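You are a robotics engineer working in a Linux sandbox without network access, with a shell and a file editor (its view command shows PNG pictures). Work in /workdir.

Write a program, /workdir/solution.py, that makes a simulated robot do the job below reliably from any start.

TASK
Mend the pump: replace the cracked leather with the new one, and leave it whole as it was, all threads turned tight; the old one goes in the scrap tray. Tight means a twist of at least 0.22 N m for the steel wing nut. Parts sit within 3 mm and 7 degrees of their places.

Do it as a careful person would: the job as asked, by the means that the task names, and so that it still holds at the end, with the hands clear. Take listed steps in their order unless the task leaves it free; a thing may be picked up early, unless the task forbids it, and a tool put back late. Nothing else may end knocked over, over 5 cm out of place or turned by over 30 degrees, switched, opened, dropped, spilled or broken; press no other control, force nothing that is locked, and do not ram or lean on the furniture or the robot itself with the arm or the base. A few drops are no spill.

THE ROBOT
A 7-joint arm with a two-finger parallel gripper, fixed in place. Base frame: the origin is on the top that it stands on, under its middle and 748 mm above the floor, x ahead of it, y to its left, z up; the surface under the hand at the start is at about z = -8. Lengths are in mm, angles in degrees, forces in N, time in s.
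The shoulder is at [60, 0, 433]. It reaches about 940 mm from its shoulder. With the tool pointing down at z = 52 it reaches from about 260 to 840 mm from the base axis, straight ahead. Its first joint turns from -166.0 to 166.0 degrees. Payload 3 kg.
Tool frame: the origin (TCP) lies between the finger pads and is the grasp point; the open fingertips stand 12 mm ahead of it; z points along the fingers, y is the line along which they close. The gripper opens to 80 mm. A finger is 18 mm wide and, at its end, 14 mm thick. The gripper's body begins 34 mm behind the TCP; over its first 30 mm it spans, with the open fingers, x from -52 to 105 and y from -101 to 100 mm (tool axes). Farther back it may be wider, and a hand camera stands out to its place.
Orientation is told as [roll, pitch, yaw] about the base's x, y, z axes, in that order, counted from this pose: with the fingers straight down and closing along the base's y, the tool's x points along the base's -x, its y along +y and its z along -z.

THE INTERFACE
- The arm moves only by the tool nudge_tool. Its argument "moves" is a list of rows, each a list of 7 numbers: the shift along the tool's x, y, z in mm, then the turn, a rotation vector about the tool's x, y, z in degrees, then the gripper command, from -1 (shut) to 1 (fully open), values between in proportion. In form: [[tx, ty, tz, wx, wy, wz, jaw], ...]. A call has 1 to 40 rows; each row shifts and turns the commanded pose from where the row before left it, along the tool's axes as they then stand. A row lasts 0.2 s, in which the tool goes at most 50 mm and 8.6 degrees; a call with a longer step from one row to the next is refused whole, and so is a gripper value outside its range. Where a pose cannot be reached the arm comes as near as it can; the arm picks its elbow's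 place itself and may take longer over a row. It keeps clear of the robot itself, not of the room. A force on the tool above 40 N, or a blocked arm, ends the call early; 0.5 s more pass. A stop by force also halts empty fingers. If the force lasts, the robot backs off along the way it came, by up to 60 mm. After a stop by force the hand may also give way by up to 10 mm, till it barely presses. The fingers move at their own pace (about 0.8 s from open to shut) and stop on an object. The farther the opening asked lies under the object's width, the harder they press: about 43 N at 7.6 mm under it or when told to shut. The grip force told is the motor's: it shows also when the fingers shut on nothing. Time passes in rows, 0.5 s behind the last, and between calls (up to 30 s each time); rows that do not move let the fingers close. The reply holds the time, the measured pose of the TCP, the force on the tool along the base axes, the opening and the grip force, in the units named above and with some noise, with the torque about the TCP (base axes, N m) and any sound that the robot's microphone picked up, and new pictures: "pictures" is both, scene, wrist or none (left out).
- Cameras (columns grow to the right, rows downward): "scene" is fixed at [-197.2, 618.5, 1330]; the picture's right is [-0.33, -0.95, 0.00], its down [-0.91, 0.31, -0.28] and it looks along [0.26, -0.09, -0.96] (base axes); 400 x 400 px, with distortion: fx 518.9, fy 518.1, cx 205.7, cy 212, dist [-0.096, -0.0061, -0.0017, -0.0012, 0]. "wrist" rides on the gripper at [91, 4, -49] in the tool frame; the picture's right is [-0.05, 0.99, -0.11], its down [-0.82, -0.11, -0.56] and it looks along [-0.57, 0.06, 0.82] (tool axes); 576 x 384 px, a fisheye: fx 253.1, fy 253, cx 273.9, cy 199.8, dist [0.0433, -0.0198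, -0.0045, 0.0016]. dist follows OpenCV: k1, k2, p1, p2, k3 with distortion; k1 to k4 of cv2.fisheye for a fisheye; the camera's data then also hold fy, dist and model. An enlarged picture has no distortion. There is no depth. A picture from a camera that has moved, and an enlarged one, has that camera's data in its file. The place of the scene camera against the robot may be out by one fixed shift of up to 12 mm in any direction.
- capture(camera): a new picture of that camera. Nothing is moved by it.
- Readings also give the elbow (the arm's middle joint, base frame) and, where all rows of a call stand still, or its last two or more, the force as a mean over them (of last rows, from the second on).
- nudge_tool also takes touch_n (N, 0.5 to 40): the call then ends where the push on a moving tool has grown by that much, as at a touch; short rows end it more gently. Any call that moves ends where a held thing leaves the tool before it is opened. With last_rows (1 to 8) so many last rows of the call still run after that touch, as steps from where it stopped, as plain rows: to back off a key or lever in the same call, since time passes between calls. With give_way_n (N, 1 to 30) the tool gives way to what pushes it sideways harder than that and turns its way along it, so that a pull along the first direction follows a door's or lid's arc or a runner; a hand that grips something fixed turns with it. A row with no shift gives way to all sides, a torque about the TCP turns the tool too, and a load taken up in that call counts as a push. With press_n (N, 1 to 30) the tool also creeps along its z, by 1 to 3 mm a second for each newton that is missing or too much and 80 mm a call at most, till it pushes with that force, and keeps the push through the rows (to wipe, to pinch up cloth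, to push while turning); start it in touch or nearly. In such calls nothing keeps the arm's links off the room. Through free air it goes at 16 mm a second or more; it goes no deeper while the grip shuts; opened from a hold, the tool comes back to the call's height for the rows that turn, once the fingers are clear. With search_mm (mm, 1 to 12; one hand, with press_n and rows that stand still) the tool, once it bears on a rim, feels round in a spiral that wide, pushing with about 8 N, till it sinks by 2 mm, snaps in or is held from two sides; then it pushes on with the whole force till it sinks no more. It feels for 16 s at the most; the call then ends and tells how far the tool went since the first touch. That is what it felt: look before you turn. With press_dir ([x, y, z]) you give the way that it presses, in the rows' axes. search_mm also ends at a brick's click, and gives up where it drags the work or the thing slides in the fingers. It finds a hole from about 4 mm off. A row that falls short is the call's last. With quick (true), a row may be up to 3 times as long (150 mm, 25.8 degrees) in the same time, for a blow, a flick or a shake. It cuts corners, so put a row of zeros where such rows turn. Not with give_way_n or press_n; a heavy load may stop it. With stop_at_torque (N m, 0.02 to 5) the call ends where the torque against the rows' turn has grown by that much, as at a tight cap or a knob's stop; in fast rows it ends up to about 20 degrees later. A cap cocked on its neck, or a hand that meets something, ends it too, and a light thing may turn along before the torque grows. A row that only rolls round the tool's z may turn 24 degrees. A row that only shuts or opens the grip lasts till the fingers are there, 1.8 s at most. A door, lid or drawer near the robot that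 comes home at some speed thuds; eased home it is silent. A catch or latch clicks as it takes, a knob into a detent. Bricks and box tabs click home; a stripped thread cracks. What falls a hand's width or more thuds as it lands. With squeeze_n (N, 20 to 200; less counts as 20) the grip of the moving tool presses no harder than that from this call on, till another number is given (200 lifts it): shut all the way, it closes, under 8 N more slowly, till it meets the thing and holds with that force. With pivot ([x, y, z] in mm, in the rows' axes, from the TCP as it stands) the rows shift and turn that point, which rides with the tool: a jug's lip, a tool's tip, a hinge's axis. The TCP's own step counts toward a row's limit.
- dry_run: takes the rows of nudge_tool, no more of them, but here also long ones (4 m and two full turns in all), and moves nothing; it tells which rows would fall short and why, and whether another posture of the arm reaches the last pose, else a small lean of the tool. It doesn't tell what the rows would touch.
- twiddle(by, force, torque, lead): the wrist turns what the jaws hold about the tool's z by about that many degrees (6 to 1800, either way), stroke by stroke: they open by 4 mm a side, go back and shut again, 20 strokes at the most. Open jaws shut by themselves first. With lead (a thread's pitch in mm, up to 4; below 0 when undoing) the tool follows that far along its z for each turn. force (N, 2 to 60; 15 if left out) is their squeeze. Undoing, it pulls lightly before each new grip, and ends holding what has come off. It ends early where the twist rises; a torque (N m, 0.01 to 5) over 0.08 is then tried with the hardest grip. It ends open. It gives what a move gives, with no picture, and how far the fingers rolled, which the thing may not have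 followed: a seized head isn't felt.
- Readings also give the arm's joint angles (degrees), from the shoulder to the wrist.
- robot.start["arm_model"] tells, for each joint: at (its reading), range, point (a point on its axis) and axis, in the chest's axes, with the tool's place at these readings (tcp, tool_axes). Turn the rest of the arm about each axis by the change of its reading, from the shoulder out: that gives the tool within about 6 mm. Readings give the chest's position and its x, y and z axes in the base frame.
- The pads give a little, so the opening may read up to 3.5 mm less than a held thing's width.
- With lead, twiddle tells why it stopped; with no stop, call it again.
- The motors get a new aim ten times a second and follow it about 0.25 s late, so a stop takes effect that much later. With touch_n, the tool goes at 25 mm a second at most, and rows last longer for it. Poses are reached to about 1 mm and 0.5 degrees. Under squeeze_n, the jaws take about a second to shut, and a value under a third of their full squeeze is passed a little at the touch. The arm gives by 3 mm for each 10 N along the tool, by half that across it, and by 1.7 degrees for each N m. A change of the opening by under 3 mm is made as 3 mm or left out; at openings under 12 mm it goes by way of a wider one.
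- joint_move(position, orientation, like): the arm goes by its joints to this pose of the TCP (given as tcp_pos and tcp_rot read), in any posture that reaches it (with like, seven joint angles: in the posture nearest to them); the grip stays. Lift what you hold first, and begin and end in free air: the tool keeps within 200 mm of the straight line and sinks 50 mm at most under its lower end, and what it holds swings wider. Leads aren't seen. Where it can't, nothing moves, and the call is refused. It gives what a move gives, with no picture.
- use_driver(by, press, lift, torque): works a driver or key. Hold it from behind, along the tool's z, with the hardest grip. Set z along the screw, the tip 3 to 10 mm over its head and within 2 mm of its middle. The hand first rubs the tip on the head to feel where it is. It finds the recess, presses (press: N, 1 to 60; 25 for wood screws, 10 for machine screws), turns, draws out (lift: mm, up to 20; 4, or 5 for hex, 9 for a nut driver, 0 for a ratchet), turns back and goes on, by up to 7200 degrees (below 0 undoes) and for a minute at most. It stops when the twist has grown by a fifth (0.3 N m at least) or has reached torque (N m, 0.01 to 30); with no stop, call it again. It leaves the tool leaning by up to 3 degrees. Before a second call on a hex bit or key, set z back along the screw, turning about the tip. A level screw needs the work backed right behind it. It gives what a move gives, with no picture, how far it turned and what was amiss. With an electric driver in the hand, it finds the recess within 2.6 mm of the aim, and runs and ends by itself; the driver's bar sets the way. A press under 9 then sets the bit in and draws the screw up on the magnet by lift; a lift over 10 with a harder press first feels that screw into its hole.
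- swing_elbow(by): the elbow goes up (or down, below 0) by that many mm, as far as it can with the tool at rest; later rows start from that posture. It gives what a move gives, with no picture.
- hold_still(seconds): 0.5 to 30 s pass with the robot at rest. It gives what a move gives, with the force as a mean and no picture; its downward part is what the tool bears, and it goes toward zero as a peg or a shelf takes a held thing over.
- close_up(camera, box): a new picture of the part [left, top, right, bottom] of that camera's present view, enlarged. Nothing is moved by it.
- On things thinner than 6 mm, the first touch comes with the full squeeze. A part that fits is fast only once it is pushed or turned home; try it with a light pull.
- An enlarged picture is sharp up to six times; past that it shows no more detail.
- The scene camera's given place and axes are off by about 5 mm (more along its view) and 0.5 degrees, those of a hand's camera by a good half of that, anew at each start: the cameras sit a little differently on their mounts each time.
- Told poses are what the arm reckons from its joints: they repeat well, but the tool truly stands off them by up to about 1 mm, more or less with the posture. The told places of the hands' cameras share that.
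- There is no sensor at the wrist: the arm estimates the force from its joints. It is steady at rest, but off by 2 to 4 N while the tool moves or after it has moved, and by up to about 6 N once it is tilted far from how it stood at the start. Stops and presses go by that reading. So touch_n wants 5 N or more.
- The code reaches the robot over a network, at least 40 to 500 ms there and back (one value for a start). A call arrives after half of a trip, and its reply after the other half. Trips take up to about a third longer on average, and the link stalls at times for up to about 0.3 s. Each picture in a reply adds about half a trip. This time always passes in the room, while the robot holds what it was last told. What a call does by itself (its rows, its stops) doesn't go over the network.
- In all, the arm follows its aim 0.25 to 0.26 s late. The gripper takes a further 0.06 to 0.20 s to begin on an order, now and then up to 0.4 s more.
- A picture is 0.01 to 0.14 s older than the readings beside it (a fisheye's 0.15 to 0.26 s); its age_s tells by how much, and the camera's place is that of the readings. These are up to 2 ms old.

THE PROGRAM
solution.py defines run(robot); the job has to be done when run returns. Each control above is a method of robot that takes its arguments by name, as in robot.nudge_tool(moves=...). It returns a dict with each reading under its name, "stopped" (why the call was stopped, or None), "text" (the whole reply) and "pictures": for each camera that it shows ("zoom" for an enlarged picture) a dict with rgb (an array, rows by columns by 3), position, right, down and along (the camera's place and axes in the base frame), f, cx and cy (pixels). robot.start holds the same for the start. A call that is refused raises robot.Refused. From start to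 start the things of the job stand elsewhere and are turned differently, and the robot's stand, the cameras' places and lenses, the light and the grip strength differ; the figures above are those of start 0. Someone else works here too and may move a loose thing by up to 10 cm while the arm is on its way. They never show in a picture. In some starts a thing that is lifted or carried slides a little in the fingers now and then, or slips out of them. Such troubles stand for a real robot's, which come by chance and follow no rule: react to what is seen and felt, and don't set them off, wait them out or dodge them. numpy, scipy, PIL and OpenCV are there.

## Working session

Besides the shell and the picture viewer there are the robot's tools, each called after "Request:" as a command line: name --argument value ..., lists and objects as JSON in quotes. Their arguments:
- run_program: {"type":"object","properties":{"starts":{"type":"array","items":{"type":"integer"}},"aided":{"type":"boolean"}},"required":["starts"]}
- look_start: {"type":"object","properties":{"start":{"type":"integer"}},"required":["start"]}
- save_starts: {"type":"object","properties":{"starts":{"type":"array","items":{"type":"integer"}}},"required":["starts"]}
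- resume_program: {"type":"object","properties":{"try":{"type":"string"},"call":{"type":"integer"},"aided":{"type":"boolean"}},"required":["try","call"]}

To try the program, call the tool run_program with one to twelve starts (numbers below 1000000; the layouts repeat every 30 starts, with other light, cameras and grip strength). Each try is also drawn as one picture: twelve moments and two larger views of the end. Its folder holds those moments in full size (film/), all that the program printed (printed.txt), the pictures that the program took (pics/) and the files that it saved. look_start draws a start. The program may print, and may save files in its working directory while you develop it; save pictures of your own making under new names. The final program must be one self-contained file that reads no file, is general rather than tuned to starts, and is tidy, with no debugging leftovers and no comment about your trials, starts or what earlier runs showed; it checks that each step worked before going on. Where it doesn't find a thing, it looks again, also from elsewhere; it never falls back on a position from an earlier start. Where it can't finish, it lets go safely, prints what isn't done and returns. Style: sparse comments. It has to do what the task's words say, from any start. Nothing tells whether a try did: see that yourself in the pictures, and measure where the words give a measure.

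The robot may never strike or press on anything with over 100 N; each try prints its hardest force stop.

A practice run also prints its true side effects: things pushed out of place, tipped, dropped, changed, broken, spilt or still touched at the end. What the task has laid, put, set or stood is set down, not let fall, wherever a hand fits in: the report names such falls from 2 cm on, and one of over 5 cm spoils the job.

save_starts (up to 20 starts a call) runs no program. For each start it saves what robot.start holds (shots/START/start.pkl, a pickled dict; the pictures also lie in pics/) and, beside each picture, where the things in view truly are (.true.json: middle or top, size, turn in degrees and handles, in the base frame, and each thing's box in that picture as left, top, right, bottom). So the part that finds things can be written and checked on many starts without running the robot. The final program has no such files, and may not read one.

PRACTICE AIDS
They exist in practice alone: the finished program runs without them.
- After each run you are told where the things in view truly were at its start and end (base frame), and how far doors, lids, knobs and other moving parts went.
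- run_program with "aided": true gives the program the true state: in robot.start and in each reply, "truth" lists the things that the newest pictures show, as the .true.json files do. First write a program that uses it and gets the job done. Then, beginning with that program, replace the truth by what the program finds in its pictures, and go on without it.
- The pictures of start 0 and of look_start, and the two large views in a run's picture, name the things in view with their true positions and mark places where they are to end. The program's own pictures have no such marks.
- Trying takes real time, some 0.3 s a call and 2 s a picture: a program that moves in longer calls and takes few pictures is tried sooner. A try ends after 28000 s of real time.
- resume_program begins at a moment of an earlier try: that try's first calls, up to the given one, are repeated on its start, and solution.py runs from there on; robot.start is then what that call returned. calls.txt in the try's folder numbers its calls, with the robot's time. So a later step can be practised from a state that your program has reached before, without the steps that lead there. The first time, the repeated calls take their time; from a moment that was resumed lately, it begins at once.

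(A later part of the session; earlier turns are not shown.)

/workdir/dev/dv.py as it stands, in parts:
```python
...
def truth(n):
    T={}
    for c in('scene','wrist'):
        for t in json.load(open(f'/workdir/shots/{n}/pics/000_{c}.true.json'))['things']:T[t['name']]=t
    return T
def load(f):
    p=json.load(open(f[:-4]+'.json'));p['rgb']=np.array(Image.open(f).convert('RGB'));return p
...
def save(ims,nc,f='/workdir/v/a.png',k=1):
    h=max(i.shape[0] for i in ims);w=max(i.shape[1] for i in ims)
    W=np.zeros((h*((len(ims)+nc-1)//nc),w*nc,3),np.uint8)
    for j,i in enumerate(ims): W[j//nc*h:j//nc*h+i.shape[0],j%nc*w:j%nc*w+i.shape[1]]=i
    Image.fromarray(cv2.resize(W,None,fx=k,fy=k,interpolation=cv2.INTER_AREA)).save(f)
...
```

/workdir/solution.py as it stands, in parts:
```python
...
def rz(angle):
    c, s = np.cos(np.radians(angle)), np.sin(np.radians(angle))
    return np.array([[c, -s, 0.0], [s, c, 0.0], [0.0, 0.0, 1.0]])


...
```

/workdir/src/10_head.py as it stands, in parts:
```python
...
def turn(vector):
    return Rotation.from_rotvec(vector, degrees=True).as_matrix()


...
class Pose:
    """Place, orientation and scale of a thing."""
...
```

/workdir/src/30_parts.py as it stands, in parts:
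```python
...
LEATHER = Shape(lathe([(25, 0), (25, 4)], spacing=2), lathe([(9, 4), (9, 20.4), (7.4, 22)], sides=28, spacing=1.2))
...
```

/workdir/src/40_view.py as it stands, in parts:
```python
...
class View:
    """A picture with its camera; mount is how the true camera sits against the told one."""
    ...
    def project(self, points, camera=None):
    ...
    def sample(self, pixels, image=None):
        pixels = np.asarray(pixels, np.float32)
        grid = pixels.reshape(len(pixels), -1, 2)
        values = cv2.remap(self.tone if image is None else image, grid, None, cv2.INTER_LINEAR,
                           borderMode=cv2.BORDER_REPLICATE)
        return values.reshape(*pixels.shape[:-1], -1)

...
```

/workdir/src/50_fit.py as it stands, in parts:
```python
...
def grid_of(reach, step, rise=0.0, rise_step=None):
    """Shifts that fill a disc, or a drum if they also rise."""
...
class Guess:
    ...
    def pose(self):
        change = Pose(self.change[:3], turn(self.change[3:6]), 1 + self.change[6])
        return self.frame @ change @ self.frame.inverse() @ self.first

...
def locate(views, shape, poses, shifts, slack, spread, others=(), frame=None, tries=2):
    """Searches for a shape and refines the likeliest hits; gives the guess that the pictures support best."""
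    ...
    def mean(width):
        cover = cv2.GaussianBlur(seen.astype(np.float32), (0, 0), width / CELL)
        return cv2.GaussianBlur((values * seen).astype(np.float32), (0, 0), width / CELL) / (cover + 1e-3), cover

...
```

```bash
cd /workdir && cat src/40_view.py src/50_fit.py
```

```text
# ---------------------------------------------------------------- pictures

class View:
    """A picture with its camera; mount is how the true camera sits against the told one."""

    def __init__(self, picture, mount=None):
        self.data = picture
        self.rgb = np.asarray(picture["rgb"])
        self.size = np.array(self.rgb.shape[1::-1])
        self.focal = np.array([picture["f"], picture.get("fy", picture["f"])])
        self.centre = np.array([picture["cx"], picture["cy"]])
        axes = np.array([picture["right"], picture["down"], picture["along"]], float).T
        self.told = Pose(picture["position"], Rotation.from_matrix(axes).as_matrix())
        self.camera = self.told @ mount if mount else self.told
        self.tool = None
        self.blockers = []
        self.tone = cv2.GaussianBlur(np.log(self.rgb.astype(np.float32) + 20), (0, 0), 1.0)
        self._edge_maps = {}

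    def project(self, points, camera=None):
        camera = camera or self.camera
        q = (np.asarray(points) - camera.p) @ camera.R
        xy, z = q[..., :2], q[..., 2:]
        model, k = self.data.get("model"), self.data.get("dist")
        if model == "fisheye":
            r = np.linalg.norm(xy, axis=-1, keepdims=True) + 1e-9
            t = np.arctan2(r, z)
            flat = xy * t / r * np.polyval([k[3], k[2], k[1], k[0], 1], np.minimum(t * t, 2.5))
        else:
            flat = xy / np.maximum(z, 1e-3)
            if model == "radial":
                r2 = np.minimum(np.sum(flat ** 2, -1, keepdims=True), 1.5)
                skew = np.array([k[3], k[2]])
                flat = flat * (np.polyval([k[4], k[1], k[0], 1], r2) + 2 * (flat.clip(-2, 2) @ skew)[..., None]) + r2 * skew
        return flat * self.focal + self.centre

    def shows(self, pixels, margin=3):
        inside = np.all((pixels >= margin) & (pixels <= self.size - 1 - margin), -1)
        if self.data.get("model") == "fisheye":
            inside &= np.linalg.norm(pixels - self.size / 2, axis=-1) < 0.51 * self.size[0]
        return inside

    def pixels_per_mm(self, point):
        across = unit(np.cross(point - self.camera.p, self.camera.R[:, 1]))
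        return norm(self.project(point + across) - self.project(point))

    def sample(self, pixels, image=None):
        pixels = np.asarray(pixels, np.float32)
        grid = pixels.reshape(len(pixels), -1, 2)
        values = cv2.remap(self.tone if image is None else image, grid, None, cv2.INTER_LINEAR,
                           borderMode=cv2.BORDER_REPLICATE)
        return values.reshape(*pixels.shape[:-1], -1)

    def outline(self, shape, pose, others=(), most=100000):
        """Visible edge points of a shape: their indices, pixels and normals in the picture."""
        index = shape.visible(pose, self.camera.p, [*others, *self.blockers], most)
        pixels = self.project(pose(shape.points[index]))
        run = self.project(pose(shape.points[index] + 0.2 * shape.ways[index])) - pixels
        return index, pixels, unit(run[:, ::-1] * [1, -1])

    def nearest_edges(self, pixels, normals, reach):
        """Along each normal, the way to the likeliest edge and how distinct that is (0 to 1)."""
        steps = np.arange(-int(2 * reach) - 3, int(2 * reach) + 4)
        line = pixels[:, None] + steps[None, :, None] * normals[:, None]
        aside = (normals[:, ::-1] * [1, -1])[:, None]
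        strips = [self.sample(line + k * aside) for k in (-2, 0, 2)]
        profile = sum(strips) / 3
        slope = np.linalg.norm(profile[:, 2:] - profile[:, :-2], axis=2) / 2
        skew = np.linalg.norm(strips[2] - strips[0], axis=2)[:, 2:-2] / 4
        left, mid, right = slope[:, :-2], slope[:, 1:-1], slope[:, 2:]
        peak = (mid > left) & (mid >= right) & (skew < 0.5 * mid)
        place = steps[2:-2] + (0.5 * (left - right) / np.minimum(left - 2 * mid + right, -1e-9)).clip(-0.5, 0.5)
        clear = peak * mid ** 2 / (mid ** 2 + (0.012 + 2.5 * np.percentile(slope, 30)) ** 2)
        best = np.argmax(clear ** 2 * np.exp(-0.5 * (place / reach) ** 2), 1)
        rows = np.arange(len(pixels))
        return place[rows, best], clear[rows, best]

    def edge_maps(self, slack):
        """For eight directions, how near each pixel lies to such an edge; slack is in pixels."""
        level = int(np.clip(np.round(3 * np.log2(slack)), 0, 12))
        if level not in self._edge_maps:
            slack = 2 ** (level / 3)
            zoom = min(1.0, 2.2 / slack)
            tone = cv2.resize(self.tone, None, fx=zoom, fy=zoom, interpolation=cv2.INTER_AREA)
            gx, gy = (cv2.Sobel(tone, -1, *order, scale=1 / 8) for order in ((1, 0), (0, 1)))
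            along, across = np.sum(gx * gx - gy * gy, 2), 2 * np.sum(gx * gy, 2)
            power, angle = np.hypot(along, across), np.arctan2(across, along) / 2
            grid = np.dstack(np.meshgrid(np.arange(tone.shape[1]), np.arange(tone.shape[0])))
            normal = np.dstack([np.cos(angle), np.sin(angle)])
            crest = np.all([power >= self.sample(grid + side * normal, power)[..., 0] for side in (-1, 1)], 0)
            clear = crest * power / (power + (0.015 + 2.5 * np.sqrt(np.percentile(power, 35))) ** 2)
            maps = []
            for way in np.arange(8) * np.pi / 8:
                edges = (clear * np.cos(angle - way) ** 16).astype(np.float32)
                near = np.minimum(cv2.GaussianBlur(edges, (0, 0), slack * zoom) * 2.5 * slack * zoom, 1)
                maps.append(np.pad(near - cv2.GaussianBlur(near, (0, 0), 4 * slack * zoom), 1))
            self._edge_maps[level] = np.array(maps), zoom
        return self._edge_maps[level]

    def plan(self, points, others=()):
        """The tones seen at a grid of points, and which of them are in sight."""
        pixels = self.project(points)
        seen = self.shows(pixels) & (unit(points - self.camera.p) @ self.camera.R[:, 2] > 0.3)
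        for shape, place in [*others, *self.blockers]:
            seen[seen] = ~shape.hides(place, points[seen], self.camera.p, -3)
        return self.sample(pixels), seen


# ---------------------------------------------------------------- finding shapes in pictures

def grid_of(reach, step, rise=0.0, rise_step=None):
    """Shifts that fill a disc, or a drum if they also rise."""
    def ticks(extent, gap):
        return gap * np.arange(-int(extent / gap), int(extent / gap) + 1)

    shifts = np.array(list(itertools.product(ticks(reach, step), ticks(reach, step), ticks(rise, rise_step or step))))
    return shifts[np.hypot(shifts[:, 0], shifts[:, 1]) <= reach + step / 2].astype(float)


def search(views, shape, poses, shifts, slack, others=()):
    """Each pose at the shift where its edges best meet the pictures', as (score, pose), the best first."""
    found = []
    for pose in poses:
        scores, count = np.zeros(len(shifts)), 15
        for view in views:
            maps, zoom = view.edge_maps(slack * view.pixels_per_mm(pose(shape.middle)))
            index, _, normals = view.outline(shape, pose, others, most=220)
            ways = np.round(np.arctan2(normals[:, 1], normals[:, 0]) * 8 / np.pi).astype(int) % 8
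            pixels = (view.project(pose(shape.points[index]) + shifts[:, None]) + 0.5) * zoom + 1
            columns, rows = pixels.clip(0, np.array(maps.shape[:0:-1]) - 1).astype(int).transpose(2, 0, 1)
            scores += maps[ways, rows, columns].sum(1)
            count += len(index)
        found.append((scores.max() / count, pose.moved(shifts[scores.argmax()])))
    return sorted(found, key=lambda hit: -hit[0])


class Guess:
    """A pose under refinement. spread: how far shift, turn and scale may be off, in the axes of frame."""

    def __init__(self, shape, pose, views, spread, frame=None):
        self.shape, self.first, self.views, self.spread = shape, pose, views, np.array(spread, float) + 1e-5
        self.frame = frame or Pose(pose.p)
        self.change = np.zeros(7)
        self.support = 0.0

    @property
    def pose(self):
        change = Pose(self.change[:3], turn(self.change[3:6]), 1 + self.change[6])
        return self.frame @ change @ self.frame.inverse() @ self.first

    def match(self, view, reach, others):
        """Edge points, the gradient of their pixels across the edge, their misfit in mm and its weight."""
        pose = self.pose
        index, pixels, normals = view.outline(self.shape, pose, others, most=900)
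        shown = view.shows(pixels, 5)
        if shown.sum() < 6:
            return None
        points, pixels, normals = pose(self.shape.points[index[shown]]), pixels[shown], normals[shown]
        gradient = np.stack([np.sum(normals * (view.project(points + step) - pixels), 1) * 10
                             for step in 0.1 * np.eye(3)], 1)
        scale = np.linalg.norm(gradient, axis=1) + 1e-9
        reach = np.clip(reach * np.median(scale), 1, 25)
        misfit, clear = view.nearest_edges(pixels, normals, reach)
        noise = np.hypot(0.7, 0.17 * scale)
        weight = clear / (1 + (misfit / (0.7 * reach)) ** 2) / (3 * noise)
        return points, gradient, misfit, weight, clear / (1 + (misfit / (1.8 * noise)) ** 4)


def motion_rows(points, gradient, frame):
    lever = points - frame.p
    return np.hstack([gradient @ frame.R, np.radians(np.cross(lever, gradient)) @ frame.R,
                      np.sum(lever * gradient, 1, keepdims=True)])


def fit(guesses, reaches, others=(), mount=None):
    """Pulls the guesses' edges onto the pictures', and with them the guess of the camera's mount if given."""
    unknowns = [*guesses, mount] if mount else guesses
    stiffness = np.concatenate([guess.spread for guess in unknowns]) ** -2
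    for reach in reaches:
        normal = np.diag(stiffness)
        pull = -stiffness * np.concatenate([guess.change for guess in unknowns])
        for i, guess in enumerate(guesses):
            around = [*others, *[(other.shape, other.pose) for other in guesses if other is not guess]]
            agreement = [np.zeros(8)]
            for view in guess.views:
                matched = guess.match(view, reach, around)
                if matched:
                    points, gradient, misfit, weight, agrees = matched
                    rows = np.zeros((len(points), len(pull)))
                    rows[:, 7 * i:7 * i + 7] = motion_rows(points, gradient, guess.frame)
                    if mount:
                        rows[:, -7:] = -motion_rows(points, gradient, view.camera)
                    rows *= weight[:, None]
                    normal += rows.T @ rows
                    pull += rows.T @ (weight * misfit)
                    agreement.append(agrees)
            guess.support = float(np.concatenate(agreement).mean())
        for guess, step in zip(unknowns, np.linalg.solve(normal, pull).reshape(-1, 7)):
            guess.change += step
        for view in mount.views if mount else ():
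            view.camera = view.told @ mount.pose


def locate(views, shape, poses, shifts, slack, spread, others=(), frame=None, tries=2):
    """Searches for a shape and refines the likeliest hits; gives the guess that the pictures support best."""
    guesses = [Guess(shape, pose, views, spread, frame)
               for _, pose in search(views, shape, poses, shifts, slack, others)[:tries]]
    for guess in guesses:
        fit([guess], np.maximum(slack * np.array([1.5, 1.5, 1, 1, 0.6, 0.4, 0.3]), 0.35), others)
    return max(guesses, key=lambda guess: guess.support)


def table_grid(z):
    x, y = np.meshgrid(np.arange(-450, 950, CELL), np.arange(-950, 950, CELL))
    return np.dstack([x, y, np.full_like(x, z)])


def blobs(points, values, seen, size):
    """The grid's points where the values stand out over a patch of that size, the plainest first."""
    def mean(width):
        cover = cv2.GaussianBlur(seen.astype(np.float32), (0, 0), width / CELL)
        return cv2.GaussianBlur((values * seen).astype(np.float32), (0, 0), width / CELL) / (cover + 1e-3), cover

    (inner, cover), (outer, _) = mean(0.25 * size), mean(0.8 * size)
    contrast = (inner - outer) * cover
    peaks = (contrast == cv2.dilate(contrast, np.ones((9, 9)))) & (contrast > 0.01)
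    peaks &= np.hypot(points[..., 0], points[..., 1]) < 900
    return points[peaks][np.argsort(-contrast[peaks])]


class TableMap:
    """How unlike bare table each cell looks, in the view that shows it most like it."""

    def __init__(self, views, centre):
        self.points = table_grid(centre[2])
        near = np.linalg.norm(self.points - centre, axis=2) < 330
        self.odd = np.full(near.shape, np.inf)
        for view in views:
            tones, seen = view.plan(self.points, [(STAND, ORIGIN)])
            if (seen & near).sum() > 1500:
                tones = np.log(np.exp(tones) - 15)
                some = tones[seen & near][::23]
                alike = self.difference(some[:, None] - some) < 0.1
                wood = np.median(some[alike[alike.sum(1).argmax()]], 0)
                self.odd[seen] = np.minimum(self.odd, self.difference(tones - wood))[seen]
        self.seen = np.isfinite(self.odd)
        self.odd = np.minimum(self.odd, 0.4).astype(np.float32)
        bare = cv2.medianBlur(self.odd, 3) < 0.17
        self.room = CELL * cv2.distanceTransform(bare.astype(np.uint8), cv2.DIST_L2, 5)

    @staticmethod
    def difference(tones):
        light = tones.mean(-1, keepdims=True)
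        return np.linalg.norm(tones - light, axis=-1) + 0.1 * np.abs(light[..., 0])

    def things(self, size):
        return blobs(self.points, self.odd, self.seen, size)
```

```bash
cd /workdir && cat src/60_arm.py src/70_eyes.py dev/lib2.py dev/e12.py dev/dv.py
```

```text
# ---------------------------------------------------------------- the arm

class Trouble(Exception):
    """A step did not work."""


def hand_axes(yaw, lean=0.0):
    """Fingers down, the camera looking toward yaw; a lean takes the camera's side down."""
    return rz(yaw) @ turn([0, -lean, 0]) @ np.diag([-1.0, 1.0, -1.0])


def hand_yaw(pose):
    return heading(pose.R[:, 1]) - 90


def between(a, b, share):
    return Pose(a.p + share * (b.p - a.p), a.R @ turn(share * turn_of(a.R.T @ b.R)))


class Arm:
    def __init__(self, robot):
        self.robot = robot
        self.reading = robot.start
        self.model = {key: np.array(value, float) for key, value in robot.start["arm_model"].items()}
        self.chest = np.array(robot.start["chest position"], float)
        self.shoulder = self.chest + self.model["point"][0]
        self.aim = self.pose
        self.jaw = 1.0

    @property
    def pose(self):
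        turned = Rotation.from_euler("xyz", self.reading["tcp_rot"], degrees=True).as_matrix()
        return Pose(self.reading["tcp_pos"], turned @ hand_axes(0))

    @property
    def opening(self):
        return self.reading["opening"]

    def bearing(self, point):
        return heading(point - self.shoulder)

    def wrist_twist(self, pose):
        """How far the last joint is from the middle of its range, with the elbow up."""
        return wrap(self.bearing(pose.p) - hand_yaw(pose) - self.model["range"][6].mean())

    def forward(self, angles):
        """The joints' places and the tool's pose at these angles."""
        link, joints = Pose(self.chest), []
        for point, axis, change in zip(self.model["point"], self.model["axis"], angles - self.model["at"]):
            joints.append(link(point))
            R = turn(axis * change)
            link = link @ Pose(point - R @ point, R)
        return joints, link @ Pose(self.model["tcp"], self.model["tool_axes"].T)

    def elbow_swing(self, joints):
        return (joints[3] - self.shoulder) @ unit(np.cross(UP, joints[5] - self.shoulder))

    def set_posture(self, swing=0.0):
        """With the tool in free air, brings the elbow that far to the left of the arm's upright plane."""
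        goal = self.aim

        def misfit(angles):
            joints, tool = self.forward(angles)
            return np.r_[tool.p - goal.p, 4 * turn_of(tool.R @ goal.R.T),
                         0.2 * (self.elbow_swing(joints) - swing), 0.05 * angles[2]]

        low, high = self.model["range"].T
        guess = [self.bearing(goal.p), 10, 0, 130, 0, 40, self.wrist_twist(goal) + (low[6] + high[6]) / 2]
        angles = least_squares(misfit, np.clip(guess, low + 5, high - 5), bounds=(low + 4, high - 4), max_nfev=40).x
        try:
            self.reading = self.robot.joint_move(position=goal.p.tolist(), orientation=self.reading["tcp_rot"],
                                                 like=angles.tolist())
        except self.robot.Refused:
            return
        self.aim = self.pose

    def rows_through(self, poses, step, spin):
        rows, here = [], self.aim
        for goal in poses:
            start = here
            count = int(np.ceil(max(1, norm(goal.p - start.p) / step, norm(turn_of(start.R.T @ goal.R)) / spin)))
            for i in range(count):
                there = between(start, goal, (i + 1) / count)
                row = np.r_[here.R.T @ (there.p - here.p), turn_of(here.R.T @ there.R), self.jaw]
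                rows.append(row.round(5).tolist())
                here = there
        return rows

    def reaches(self, poses):
        try:
            return "would fall short" not in self.robot.dry_run(moves=self.rows_through(poses, 1000, 90))["text"]
        except self.robot.Refused:
            return False

    def run_rows(self, rows, **options):
        """Runs rows and keeps track of the commanded pose; False if something stopped them."""
        start = self.aim
        self.reading = self.robot.nudge_tool(moves=rows, **options)
        for row in rows:
            self.aim = self.aim @ Pose(row[:3], turn(row[3:6]))
        here = self.pose
        if self.reading["stopped"] and "row's line" in self.reading["text"] and norm(self.aim.p - start.p) > 0.1:
            way = unit(self.aim.p - start.p)
            self.aim = Pose(start.p + way * ((here.p - start.p) @ way), self.aim.R)
        elif self.reading["stopped"] or "press_n" in options or "give_way_n" in options:
            self.aim = here
        far = norm(here.p - self.aim.p) > 1.6 or norm(turn_of(here.R @ self.aim.R.T)) > 0.9
        self.aim = between(self.aim, here, 1.0 if far else 0.3)
        return not self.reading["stopped"]

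    def move(self, *poses, step=45.0, spin=8.4, **options):
        rows = self.rows_through(poses, step, spin)
        return all(self.run_rows(rows[i:i + 40], **options) for i in range(0, len(rows), 40))

    def set_jaws(self, width, **options):
        self.jaw = float(np.clip(width / 40 - 1, -1, 1))
        return self.run_rows([[0, 0, 0, 0, 0, 0, self.jaw]], **options)


# ---------------------------------------------------------------- the cameras

class Eyes:
    def __init__(self, robot, arm):
        self.robot, self.arm = robot, arm
        self.lenses = {name: View(picture) for name, picture in robot.start["pictures"].items()}
        self.bracket = arm.pose.inverse() @ self.lenses["wrist"].told
        self.mounts = {"wrist": ORIGIN, "scene": ORIGIN}

    def take(self, name, camera, centre, radius):
        if centre is None:
            return View(self.robot.capture(camera=name)["pictures"][name], self.mounts[name])
        lens = self.lenses[name]
        lens.camera = camera @ self.mounts[name]
        half = np.clip(radius * lens.pixels_per_mm(centre), lens.size[0] / 12, lens.size[1] / 2)
        middle = np.clip(lens.project(centre), half, lens.size - half)
        box = np.r_[middle - half, middle + half].astype(int).tolist()
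        return View(self.robot.close_up(camera=name, box=box)["pictures"]["zoom"], self.mounts[name])

    def scene(self, centre=None, radius=None):
        """The scene camera's whole picture, or an enlarged one of a ball round that centre."""
        return self.take("scene", self.lenses["scene"].told, centre, radius)

    def wrist(self, centre=None, radius=None):
        view = self.take("wrist", self.arm.pose @ self.bracket, centre, radius)
        view.tool = view.told @ self.bracket.inverse()
        view.blockers = [(HAND, view.tool), (finger_shape(self.arm.opening), view.tool)]
        return view

    def vantage(self, point, yaw, distance, slant=28.0, lean=0.0):
        """The tool's pose that has the point that far from the wrist camera, slant degrees off the fingers' way."""
        R = hand_axes(yaw, lean)
        return Pose(point - R @ (self.bracket.p + turn([0, -slant, 0]) @ UP * distance), R)

    def find_mount(self):
        """Places the wrist camera by the fingers that it sees; gives them for later fits of the mount."""
        view = self.wrist(self.arm.pose([0, 0, -3]), self.arm.opening / 2 + 28)
        shape, _ = view.blockers.pop()
        seen = search([view], shape, [view.tool], grid_of(10, 0.8, 9), 0.7)[0][1]
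        view.camera = view.camera.moved(view.tool.p - seen.p)
        mount = Guess(None, view.told.inverse() @ view.camera, [view], [2, 2, 2, 0.3, 0.3, 0.3, 0])
        fingers = Guess(shape, view.tool, [view], [0.1, 0.05, 0.1, 0.1, 0.1, 0.1, 0.002], view.tool)
        fit([fingers], [1, 1, 0.7, 0.5, 0.4], mount=mount)
        self.mounts["wrist"] = mount.pose
        return fingers


import pickle
def things(tr,n): return [t for t in tr if t['name']==n]
def log(a,tag):
    r=a.reading
    extra=[l for l in r['text'].split('\n') if not l.startswith(('clock','tcp_','force:','wrist_torque','opening','grip_force','joint angles','elbow','chest','joints allow','stops so far','mean force'))]
    print(tag,'t',r['clock'],'p',r['tcp_pos'],'r',r['tcp_rot'],'F',r['force'],'T',r['wrist_torque'],'o',r['opening'],'g',r['grip_force'],'q',np.round(r['joint angles']).astype(int).tolist(),extra)
def zoom(a,P,rad):
    w=a.robot.capture(camera='wrist');a.truth=w.get('truth');v=View(w['pictures']['wrist'])
    u=v.project(P);h=max(48,rad*v.pixels_per_mm(P));u=np.clip(u,h,v.size-h)
    return a.robot.close_up(camera='wrist',box=[int(x) for x in [*(u-h),*(u+h)]])['pictures']['zoom']
def run(robot):
    import time
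    a=Arm(robot);e=Eyes(robot,a);tr=robot.start['truth'];ST=[(STAND,ORIGIN)]
    f=things(tr,'hand pump foot')[0];c=np.array([*things(tr,'brass pump barrel')[0]['centre'][:2],f['foot_top_z'][0]])
    v=e.lenses['scene']
    B=[b for b in blobs(v,blueness,28,150,20,ST) if 330<norm(b)<680][:6]
    p=max([search([v],PUMP,[Pose(at_height(b,-5),rz(y),s) for y in range(0,180,6) for s in(.96,1.04)],grid_of(68,4),3.5)[0] for b in B],key=lambda h:h[0])[1]
    az=a.bearing(p.p);zs=[];ws=[]
    a.jaw=0.0
    a.move(Pose(at_height(a.aim.p,max(a.aim.p[2],340)),a.aim.R))
    for k in(-90,0,90,180):
        t=e.vantage(p([0,0,90]),az+k,295)
        if k==-90:a.move(Pose(t.p,hand_axes(az)))
        a.move(t,t,t);log(a,'look');ws.append(e.wrist());zs.append(e.wrist(p([0,0,90]),140))
        if k==0:fg=e.find_mount();print('fingers',fg.support,e.mounts['wrist'].p,turn_of(e.mounts['wrist'].R))
    for w in ws+zs:w.camera=w.told@e.mounts['wrist']
    t0=time.time()
    g=locate(zs[:2],PUMP,[Pose(p.p,rz(p.yaw+y+k),s) for y in(-4,-2,0,2,4) for k in(0,180) for s in(.93,.965,1,1.035,1.07)],grid_of(30,2.5,5,5),2.2,[5,5,5,.1,.1,2,.03],tries=3)
    print('coarse',g.support,g.pose.p-c,g.pose.yaw-f['yaw'],g.pose.s*180-f['size'][0],time.time()-t0)
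    m=Guess(None,e.mounts['wrist'],zs+fg.views,[2,2,2,.3,.3,.3,0]);g=Guess(PUMP,g.pose,zs,[5,5,5,.1,.1,2,.03])
    fit([g,fg],[2,1.5,1,1,.7],mount=m)
    print('bundle',g.support,g.pose.p-c,g.pose.yaw-f['yaw'],g.pose.s*180-f['size'][0],m.pose.p,turn_of(m.pose.R),time.time()-t0)
    gs=[Guess(S,g.pose@Pose([0,0,z]),zs,[1,1,.3,.1,.1,r,.002]) for S,z,r in((FOOT,0,1),(HEAD,HEAD_SEAT,1),(BARREL,BARREL_SEAT,0))]
    fit(gs+[fg],[1,.7,.5,.5],mount=m)
    print('parts',[(round(q.support,2),gs[0].pose.inverse()(q.pose.p).round(2).tolist(),round(q.pose.s,4)) for q in gs],m.pose.p,turn_of(m.pose.R),fg.change)
    pickle.dump(dict(w=[(w.data,w.tool.p,w.tool.R) for w in ws+zs+fg.views],m=(m.pose.p,m.pose.R),pump=(gs[0].pose.p,gs[0].pose.R,gs[0].pose.s),o=a.opening,scene=e.scene().data),open('survey.pkl','wb'))
np.set_printoptions(precision=2,suppress=True,linewidth=160)
import sys,json,glob,pickle,time,os
for f in sorted(glob.glob('/workdir/src/*.py')): exec(compile(open(f).read(),f,'exec'))
from PIL import Image
np.set_printoptions(precision=2,suppress=True,linewidth=160)
def truth(n):
    T={}
    for c in('scene','wrist'):
        for t in json.load(open(f'/workdir/shots/{n}/pics/000_{c}.true.json'))['things']:T[t['name']]=t
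    return T
def load(f):
    p=json.load(open(f[:-4]+'.json'));p['rgb']=np.array(Image.open(f).convert('RGB'));return p
def draw(v,items,k=1,text=None,most=100000):
    im=cv2.resize(v.rgb,None,fx=k,fy=k,interpolation=cv2.INTER_CUBIC);im=(255*(im/255)**0.8).astype(np.uint8)
    for i,(s,p) in enumerate(items):
        idx,px,n=v.outline(s,p,items[:i]+items[i+1:],most)
        for q in px[v.shows(px)]: cv2.circle(im,tuple(np.round(((q+.5)*k-.5)*16).astype(int).tolist()),10,(0,255,0),-1,cv2.LINE_AA,4)
    if text is not None:cv2.putText(im,str(text),(4,20),0,.6,(255,0,0),2)
    return im
def save(ims,nc,f='/workdir/v/a.png',k=1):
    h=max(i.shape[0] for i in ims);w=max(i.shape[1] for i in ims)
    W=np.zeros((h*((len(ims)+nc-1)//nc),w*nc,3),np.uint8)
    for j,i in enumerate(ims): W[j//nc*h:j//nc*h+i.shape[0],j%nc*w:j%nc*w+i.shape[1]]=i
    Image.fromarray(cv2.resize(W,None,fx=k,fy=k,interpolation=cv2.INTER_AREA)).save(f)
def survey(f):
    d=pickle.load(open(f,'rb'));V=[]
    for pic,p,R in d['w']:
        v=View(pic,Pose(*d['m']));v.tool=Pose(p,R);v.blockers=[(HAND,v.tool),(finger_shape(d['o']),v.tool)];V.append(v)
    return V,Pose(*d['pump']),View(d['scene'])
```

View /workdir/runs/011_start9/film.png

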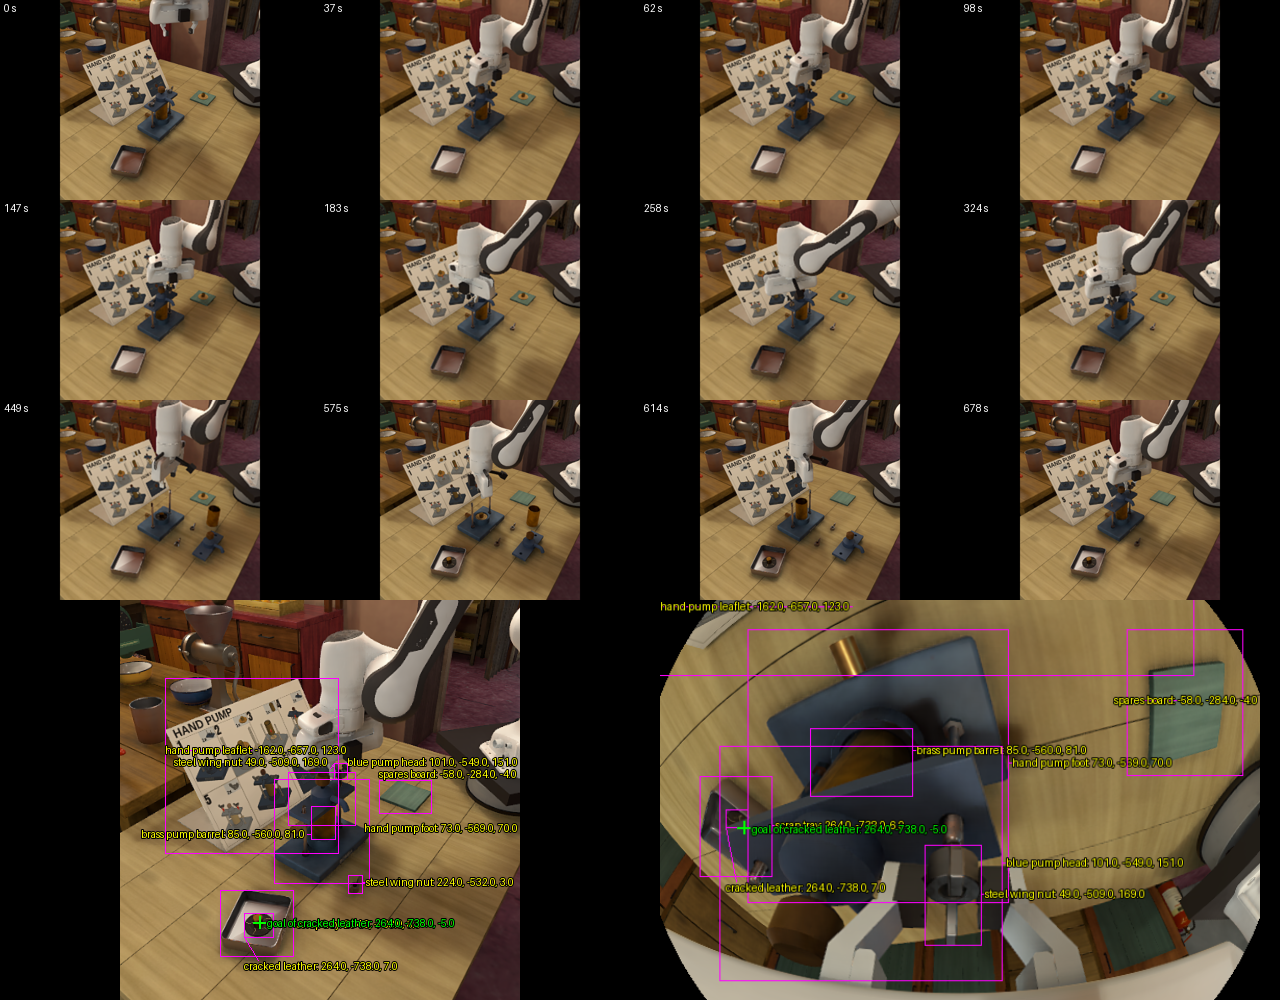

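```bash
cd /workdir && cat dev/t2.py; echo ------; cat dev/e5.py; echo ------; cat dev/e7.py; echo -----; cat dev/e8.py; echo ----; cat dev/e11.py; ls runs runs/010_start9 runs/011_start9
```

```text
from dv import *
ims=[];ST=[(STAND,ORIGIN)]
for f in sorted(glob.glob('/workdir/runs/0[12]*/survey.pkl')):
    n=int(f.split('start')[1].split('/')[0]);T=truth(n);V,p,sv=survey(f);W=V[:4];t=time.time()
    oth=ST+[(PUMP,p)]
    M=TableMap(W,p.p);tt=T['scrap']['top'];tl=T['new leather']['centre']
    B=M.things(125)[:8]
    ys,xs=np.nonzero(W[0].rgb.max(2)>25);c,r=cv2.minEnclosingCircle(np.stack([xs,ys],1).astype(np.float32))
    print(n,[int(norm((b-tt)[:2])) for b in B],[int(norm((b-tl)[:2])) for b in B],round(time.time()-t,1),np.round([*c,r]),W[0].centre.round(),W[0].focal[0])
    im=np.dstack([M.odd*600,M.odd*600+(M.room>55)*90,M.odd*600+~M.seen*15-M.seen*(M.odd>.17)*80]).clip(0,255).astype(np.uint8)
    for b in B:cv2.circle(im,(int((b[0]+450)/5),int((b[1]+950)/5)),3,(255,0,0),-1)
    cv2.putText(im,str(n),(4,20),0,.6,(255,0,0),2);ims.append(im)
save(ims,5)
------
def run(robot):
    a=Arm(robot);tr=robot.start['truth'];a.scene=robot.start['pictures']['scene']
    b=things(tr,'brass pump barrel')[0];c=np.array(b['centre']);yaw=b['yaw']
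    f=things(tr,'hand pump foot')[0];s=f['size'][0]/156;zt=f['foot_top_z'][0]
    Rp=rz(yaw);h=things(tr,'blue pump head')[0];top=h['foot_top_z'][1]
    nuts=sorted(things(tr,'steel wing nut'),key=lambda t:-(Rp.T@t['centre'])[0])
    def state(name,n):
        t=robot.capture(camera='wrist')['truth']
        if not things(t,name): print('    none',name,[x['name'] for x in t]);return None
        q=min(things(t,name),key=lambda t:np.linalg.norm(t['centre']-n))
        print('    ',name,q['centre'],q['yaw'],q['tilt'],q['foot_top_z'])
        return q
    def spot(x,y): return (c+Rp@[x,y,0])[:2]
    def survey(tag,P,rad,zz):
        out=[]
        for cy,back,tilt in((180,30,0),(100,30,0),(100,120,35)):
            d=rz(yaw+cy)@[1,0,0]
            a.go([*(P-d*back)[:2],zz if not tilt else zz-40],yaw+cy,tilt=rz(yaw+cy)@[0,-tilt,0],tail=1)
            out.append((a.r['tcp_pos'],a.r['tcp_rot'],a.zoom(P,rad),a.truth))
        a.go([*P[:2],max(zz,300)],yaw+140)
        pickle.dump(out,open(tag+'.pkl','wb'))
    a.go([*a.p[:2],400])
    for k,q in enumerate(nuts):
        n=np.array(q['centre']);z0=q['foot_top_z'][0]
        a.go([*n[:2],350],yaw+180);a.grip(17.5*s)
        zf=max(top-34+3,z0+10*s+13.5);zu=z0+19*s+12+4
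        yc=np.degrees(np.arctan2(n[1],n[0]-60))+20
        for i in range(8):
            y=yc-105+wrap(q['yaw']-yc+105-60,180)+60
            a.go([*n[:2],zu+i*0.7],y);a.go([*n[:2],zu+i*0.7],y)
            j=a.jaw;dz=zu-zf;t=yc+110-y
            a.rows([[0,0,dz/2,0,0,0,j]]*2+[[0]*6+[j]]+[[0,0,0,0,0,-t/11,j]]*11+[[0,0,0,0,0,0,j],[0,0,0,0,0,15,j]]+[[0,0,-dz/2,0,0,0,j]]*2);a.log('fork')
            q=state('steel wing nut',n)
        for i in range(10):
            y=yc-90+wrap(q['yaw']-yc+90,180)
            z=q['foot_top_z'][0];a.grip(22*s)
            a.go([*n[:2],z+19*s+16],y)
            a.go([*n[:2],max(top-31,z+16)],step=5);a.grip(0,squeeze_n=200);a.log('shut')
            a.rows([[0,0,-0.08,0,0,-20,-1]]*9)
            a.rows([[0,0,-1,0,0,0,-1]]*4,touch_n=6);a.log('pull')
            if not a.r['stopped']:break
            a.grip(22*s)
            a.go([*n[:2],z+19*s+16])
            q=state('steel wing nut',n)
        a.go([*n[:2],260]);state('steel wing nut',a.p);a.zoom(a.p,30)
        P=spot(60-120*k,-130)
        a.go([*P,260],yaw+180);a.go([*P,zt+35]);a.go([*P,zt+5],step=2,touch_n=6);a.log('set')
        a.grip(32);a.go([*P,zt+100]);state('steel wing nut',a.p)
        if k==0:
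            a.go([*P,260]);survey('nut',np.array([*P,zt+10]),30,130)
        a.go([*P,300])
    a.go([*c[:2],300],yaw+180);a.grip(60)
    a.go([*c[:2],top+30]);a.go([*c[:2],top-10*s],step=10);a.grip(0);a.log('knob')
    a.go([*c[:2],top+10],step=2);a.log('lift');state('blue pump head',a.p)
    a.go([*c[:2],top+60],tail=3);a.log('lift');state('blue pump head',a.p);a.zoom(a.p-[0,0,40],90);a.szoom(a.p-[0,0,60],90)
    P=spot(0,-240)
    a.go([*P,top+60]);a.go([*P,zt+90]);a.go([*P,zt+55],step=2,touch_n=6);a.log('set');a.grip(60)
    a.go([*P,200]);state('blue pump head',a.p);survey('head',np.array([*P,zt+30]),100,180)
    a.go([*c[:2],300],yaw+180);a.grip(80)
    survey('open1',np.array([*c[:2],80]),110,240)
    bt=b['foot_top_z'][1]
    a.go([*c[:2],220],yaw+180);a.go([*c[:2],bt-5],step=10);a.grip(0);a.log('barrel')
    a.go([*c[:2],bt+15],step=2);a.log('lift');a.go([*c[:2],bt+140],tail=3);a.log('lift');state('brass pump barrel',a.p);a.zoom(a.p-[0,0,30],60)
    P=spot(150,-180)
    a.go([*P,bt+140]);a.go([*P,zt+100]);a.go([*P,zt+60],step=2,touch_n=6);a.log('set');a.grip(80)
    a.go([*P,200]);state('brass pump barrel',a.p);survey('barrel',np.array([*P,zt+40]),60,190)
    a.go([*c[:2],300],yaw+180)
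    survey('open2',np.array([*c[:2],60]),120,240)
    survey('socket',np.array([*c[:2],40]),45,230)
    survey('stud',np.array([*nuts[0]['centre'][:2],f['foot_top_z'][1]]),20,230)
    print(a.truth)
    a.rows([[0]*6+[1]])
------
def run(robot):
    a=Arm(robot);a.scene=robot.capture(camera='scene')['pictures']['scene']
    c=np.array([85.1,-559.4,0]);yaw=126;s=1.072;zt=-9.2;Rp=rz(yaw);hy=yaw+143
    def state(name,n):
        t=robot.capture(camera='wrist')['truth']+robot.capture(camera='scene')['truth']
        if not things(t,name): print('    none',name);return None
        q=min(things(t,name),key=lambda t:np.linalg.norm(t['centre']-n))
        print('    ',name,q['centre'],q['yaw'],q['tilt'],q['foot_top_z'])
        return q
    def snap(tag,P,rad):
        pickle.dump((a.r['tcp_pos'],a.r['tcp_rot'],a.r['opening'],a.zoom(P,rad),a.truth),open(tag+'.pkl','wb'))
    def pick(P,z,y,w):
        a.go([*P[:2],280],y);a.grip(w+12);a.go([*P[:2],z+110],y);a.go([*P[:2],z+25],y,touch_n=8);a.log(' above');a.go([*P[:2],z],y,touch_n=8);a.grip(0,squeeze_n=100);a.log('pick')
        a.go([*P[:2],z+20],y,step=3);a.go([*P[:2],280],y,step=15)
    def put(tag,P,z,y,w,rad):
        a.go([*P[:2],280],y);a.go([*P[:2],max(z+40,170)],y);a.go([*P[:2],z+32],y,touch_n=8);snap(tag,a.p-[0,0,rad*0.5],rad);a.go([*P[:2],z-4],y,step=2,touch_n=7);a.log('put %.1f'%z);a.grip(w+12);a.go([*P[:2],z+110],y,step=15);snap(tag+'_after',[*P[:2],z-rad/2],rad)
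    zl=zt+62*s+1
    pick(c,zl,hy,19);put('old',[264,-738],-5+22*s+1,hy+30,19,50);state('cracked leather',a.p);a.go([*a.p[:2],280])
    a.go([*c[:2],300],hy)
    pick([-58,-284],22*s+1,hy,19);put('new',c,zl,hy,19,50);state('new leather',a.p);a.go([*a.p[:2],280])
    pick([142.8,-331.7],zt+80*s-2,hy,54);put('barrel',c,zt+124*s-2,hy,54,100);state('brass pump barrel',a.p);a.go([*a.p[:2],280])
    pick([278.4,-419.1],zt+68*s,hy,30);put('head',c,zt+178*s,hy,30,110);state('blue pump head',a.p);a.go([*a.p[:2],280])
    n=c+Rp@[58*s,0,0]
    pick([154.2,-434.4],zt+18,yaw+180,19)
    a.go([*n[:2],200],yaw+250);a.go([*n[:2],zt+147.3*s+18+8],yaw+250);snap('nut',a.p-[0,0,20],35)
    a.log('hover')
-----
def run(robot):
    a=Arm(robot)
    c=np.array([85.1,-559.4,0]);yaw=126;s=1.072;zt=-9.2;Rp=rz(yaw);n=c+Rp@[58*s,0,0];n[2]=150
    def state(tag):
        t=robot.capture(camera='wrist')['truth'];r=a.r
        q=min(things(t,'steel wing nut'),key=lambda t:np.linalg.norm(t['centre']-n))
        extra=[l[:150] if 'row\'s line' not in l else 'touch' for l in r['text'].split('\n') if not l.startswith(('clock','tcp_','force:','wrist_torque','opening','grip_force','joint','elbow','chest','mean force','stops so'))]
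        print(tag,np.round(a.p-[*n[:2],0],1),'hand %.0f'%a.yaw,'nut',q['yaw'],q['tilt'],q['foot_top_z'][0],'Tz',r['wrist_torque'][2],'F',r['force'],'o',r['opening'],extra)
    z=zt+147.3*s+18;y=yaw+250
    for off in((0,0),(1,0),(-1,0),(0,1),(0,-1),(2,0),(-2,0),(0,2),(0,-2),(0,0)):
        a.go([*(n[:2]+off),z+4],y);a.go([*(n[:2]+off),z+3],y)
        a.go([*(n[:2]+off),z-10],y,step=1,touch_n=6);state(str(off))
    for i in range(8):
        a.rows([[0,0,0.09,0,0,22.5,-1]],press_n=5);state('turn')
    a.rows([[0,0,-1,0,0,0,-1]]*5,touch_n=8);state('pull')
----
def run(robot):
    a=Arm(robot);tr=robot.start['truth']
    L=things(tr,'new leather')[0];P=np.array([*L['centre'][:2],L['foot_top_z'][1]-3])
    d=P[:2]-np.clip(P[:2],[-200,-130],[145,215]);h=heading(d);out=rz(h)@[1,0,0]
    az=min(85,a.bearing(P));H=np.array([60,0,330])+rz(az)@[380,0,0]
    a.move(Pose(at_height(a.pose.p,400),a.pose.R),Pose(H,hand_axes(az+60)),Pose(H,hand_axes(h+180)));a.set_jaws(32);log(a,'pre')
    a.reading=robot.swing_elbow(by=300);log(a,'swing');print(a.elbow_swing(a.forward(np.array(a.reading['joint angles']))[0]))
    best=None
    for swing in(0,-50,-100):
        a.set_posture(swing);log(a,'posture')
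        for lean in(0,10,15,20,25,30,35):
            R=hand_axes(h+180,lean)
            G=P-[0,0,4]-R[:,2]*6
            way=[Pose(P+out*120+[0,0,100],R),Pose(G-R[:,2]*40,R),Pose(G,R)]
            r=robot.dry_run(moves=a.rows_through(way,1000,90));print(lean,r['text'][:110])
            if 'short' not in r['text']:best=way;break
        if best:break
    for p in way:
        a.move(p,touch_n=10);log(a,'way');zoom(a,P,60)
    a.set_jaws(0,squeeze_n=25);log(a,'grip');zoom(a,P,40);print(things(a.truth,'new leather'))
    for p in way[1::-1]:
        a.move(p,step=5);log(a,'way');zoom(a,a.pose.p,40);print(things(a.truth,'new leather'))
    a.set_jaws(0,squeeze_n=200);log(a,'grip');zoom(a,a.pose.p,40);print(things(a.truth,'new leather'))
runs:
003_start2
003_start9
004_start8
005_start9
006_start1
007_start1
008_start9
009_start9
010_start9
011_start9
012_start9
013_start11
013_start17
013_start26
015_start0
016_start0
017_start10
017_start19
017_start29
018_start10
018_start29
019_start9
020_start0
020_start1
020_start10
020_start11
020_start12
020_start2
020_start3
020_start4
020_start5
020_start6
020_start7
020_start8

runs/010_start9:
barrel.pkl
calls.txt
film
film.png
head.pkl
nut.pkl
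open1.pkl
open2.pkl
pics
printed.txt
socket.pkl
solution.py
stud.pkl

runs/011_start9:
barrel.pkl
barrel_after.pkl
calls.txt
film
film.png
head.pkl
head_after.pkl
new.pkl
new_after.pkl
nut.pkl
old.pkl
old_after.pkl
pics
printed.txt
solution.py
```

```bash
cd /workdir && ls runs/018_start10/pics runs/018_start29/pics | head -40; cat > dev/t3.py <<'E'
from dv import *
ims=[]
for r in('018_start10','018_start29'):
    fs=sorted(glob.glob(f'/workdir/runs/{r}/pics/*zoom*.png'))
    ims+=[np.array(Image.open(f).convert('RGB')) for f in fs[:2]]
d=pickle.load(open('/workdir/runs/010_start9/socket.pkl','rb'))
ims+=[np.array(x[2]['rgb']) for x in d[:2]]
save(ims,3,k=.7)
E
cd dev && python3 t3.py
```

```text
runs/018_start10/pics:
000_scene.json
000_scene.png
000_wrist.json
000_wrist.png
014_wrist.json
014_wrist.png
015_zoom.json
015_zoom.png
018_wrist.json
018_wrist.png
019_zoom.json
019_zoom.png
021_wrist.json
021_wrist.png
022_zoom.json
022_zoom.png
024_wrist.json
024_wrist.png
025_zoom.json
025_zoom.png
028_wrist.json
028_wrist.png
029_zoom.json
029_zoom.png
032_wrist.json
032_wrist.png
033_zoom.json
033_zoom.png
035_wrist.json
035_wrist.png
036_zoom.json
036_zoom.png

runs/018_start29/pics:
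000_scene.json
000_scene.png
000_wrist.json
000_wrist.png
015_wrist.json
```

View /workdir/v/a.png

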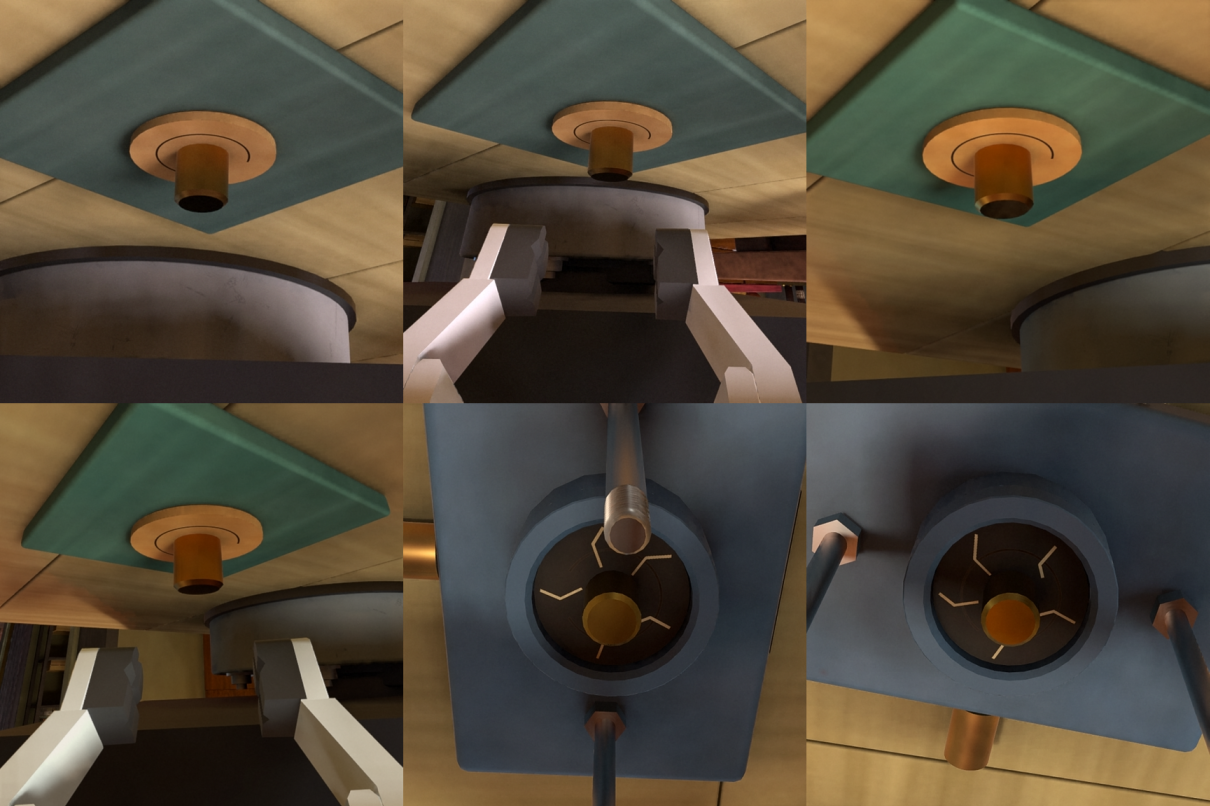

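```bash
cd /workdir && cat > dev/t3.py <<'E'
from dv import *
ims=[]
items=[]
for r,n,m in(('018_start10',10,(2.1,.42,-.86)),('018_start29',29,(1.48,-.69,4.45))):
    T=truth(n)['new leather']
    for f in sorted(glob.glob(f'/workdir/runs/{r}/pics/*zoom*.png'))[:2]: items.append((View(load(f),Pose(m)),T))
m9=Pose((0.27,3.29,2.9),turn((-.09,-.15,.05)))
for f in('new_after','old_after'):
    d=pickle.load(open(f'/workdir/runs/011_start9/{f}.pkl','rb'))
    items.append((View(d[3],m9),[t for t in d[4] if t['name']==('new leather' if f[0]=='n' else 'cracked leather')][0]))
for v,T in items:
    s=T['size'][0]/50;p=Pose([*T['centre'][:2],T['foot_top_z'][0]],rz(T['yaw']),s)
    g=locate([v],LEATHER,[p],grid_of(8,1),.9,[3,3,.3,.1,.1,0,0]);print(g.support,g.pose.p-p.p,s,T['yaw'])
    a=np.radians(np.arange(-90,270,.5));r=np.arange(10,22,.1)
    P=np.stack([r[:,None]*np.cos(a),r[:,None]*np.sin(a),np.full((len(r),len(a)),4)],2)
    t=v.sample(v.project(g.pose(P))).mean(2)
    d=(t[:-30]+t[30:])/2-t[15:-15];d=d[30:60];on=d.max(0)>.15
    print(np.median(r[45:75][d.argmax(0)][on]) if on.any() else 0,np.degrees(a)[1:][on[1:]!=on[:-1]],np.median(d.max(0)))
    ims.append(v.sample(v.project(g.pose(P)),v.rgb))
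save(ims,1)
E
cd dev && python3 t3.py
```

```text
0.7222082111129963 [ 0.72 -1.16  0.02] 0.94 -134.0
15.999999999999979 [  6.   73.   81.5 119.5] 0.4265628
0.6703240643240551 [ 0.46 -1.75  0.15] 0.94 -134.0
16.199999999999978 [ -2.   -0.5   0.5  75.5  82.  120. ] 0.23026514
0.7096389752235386 [-0.45  0.86 -0.19] 1.0 -130.0
15.59999999999998 [  0.5  68.5  77.  117.5] 0.41225004
0.6026034872770396 [-0.44  0.11 -0.24] 1.0 -130.0
15.59999999999998 [ -3.5  69.5  78.  117.5] 0.27369642
0.570601324584759 [ 0.41  0.27 -0.09] 1.08 133.0
15.69999999999998 [ 61.5 106.5 108.5 153.  156.5 158. ] 0.66952753
0.7248624629647501 [-0.11 -0.01 -0.15] 1.08 156.0
15.79999999999998 [-85.  -77.  -44.5 -37.  -34.5 -34.   16.5  20.5  84.5  93.5  94.   97.  108.  118.  122.5 126.  130.  145.  156.5 168.  169.  185.  228.5 241.5] 0.08346212
```

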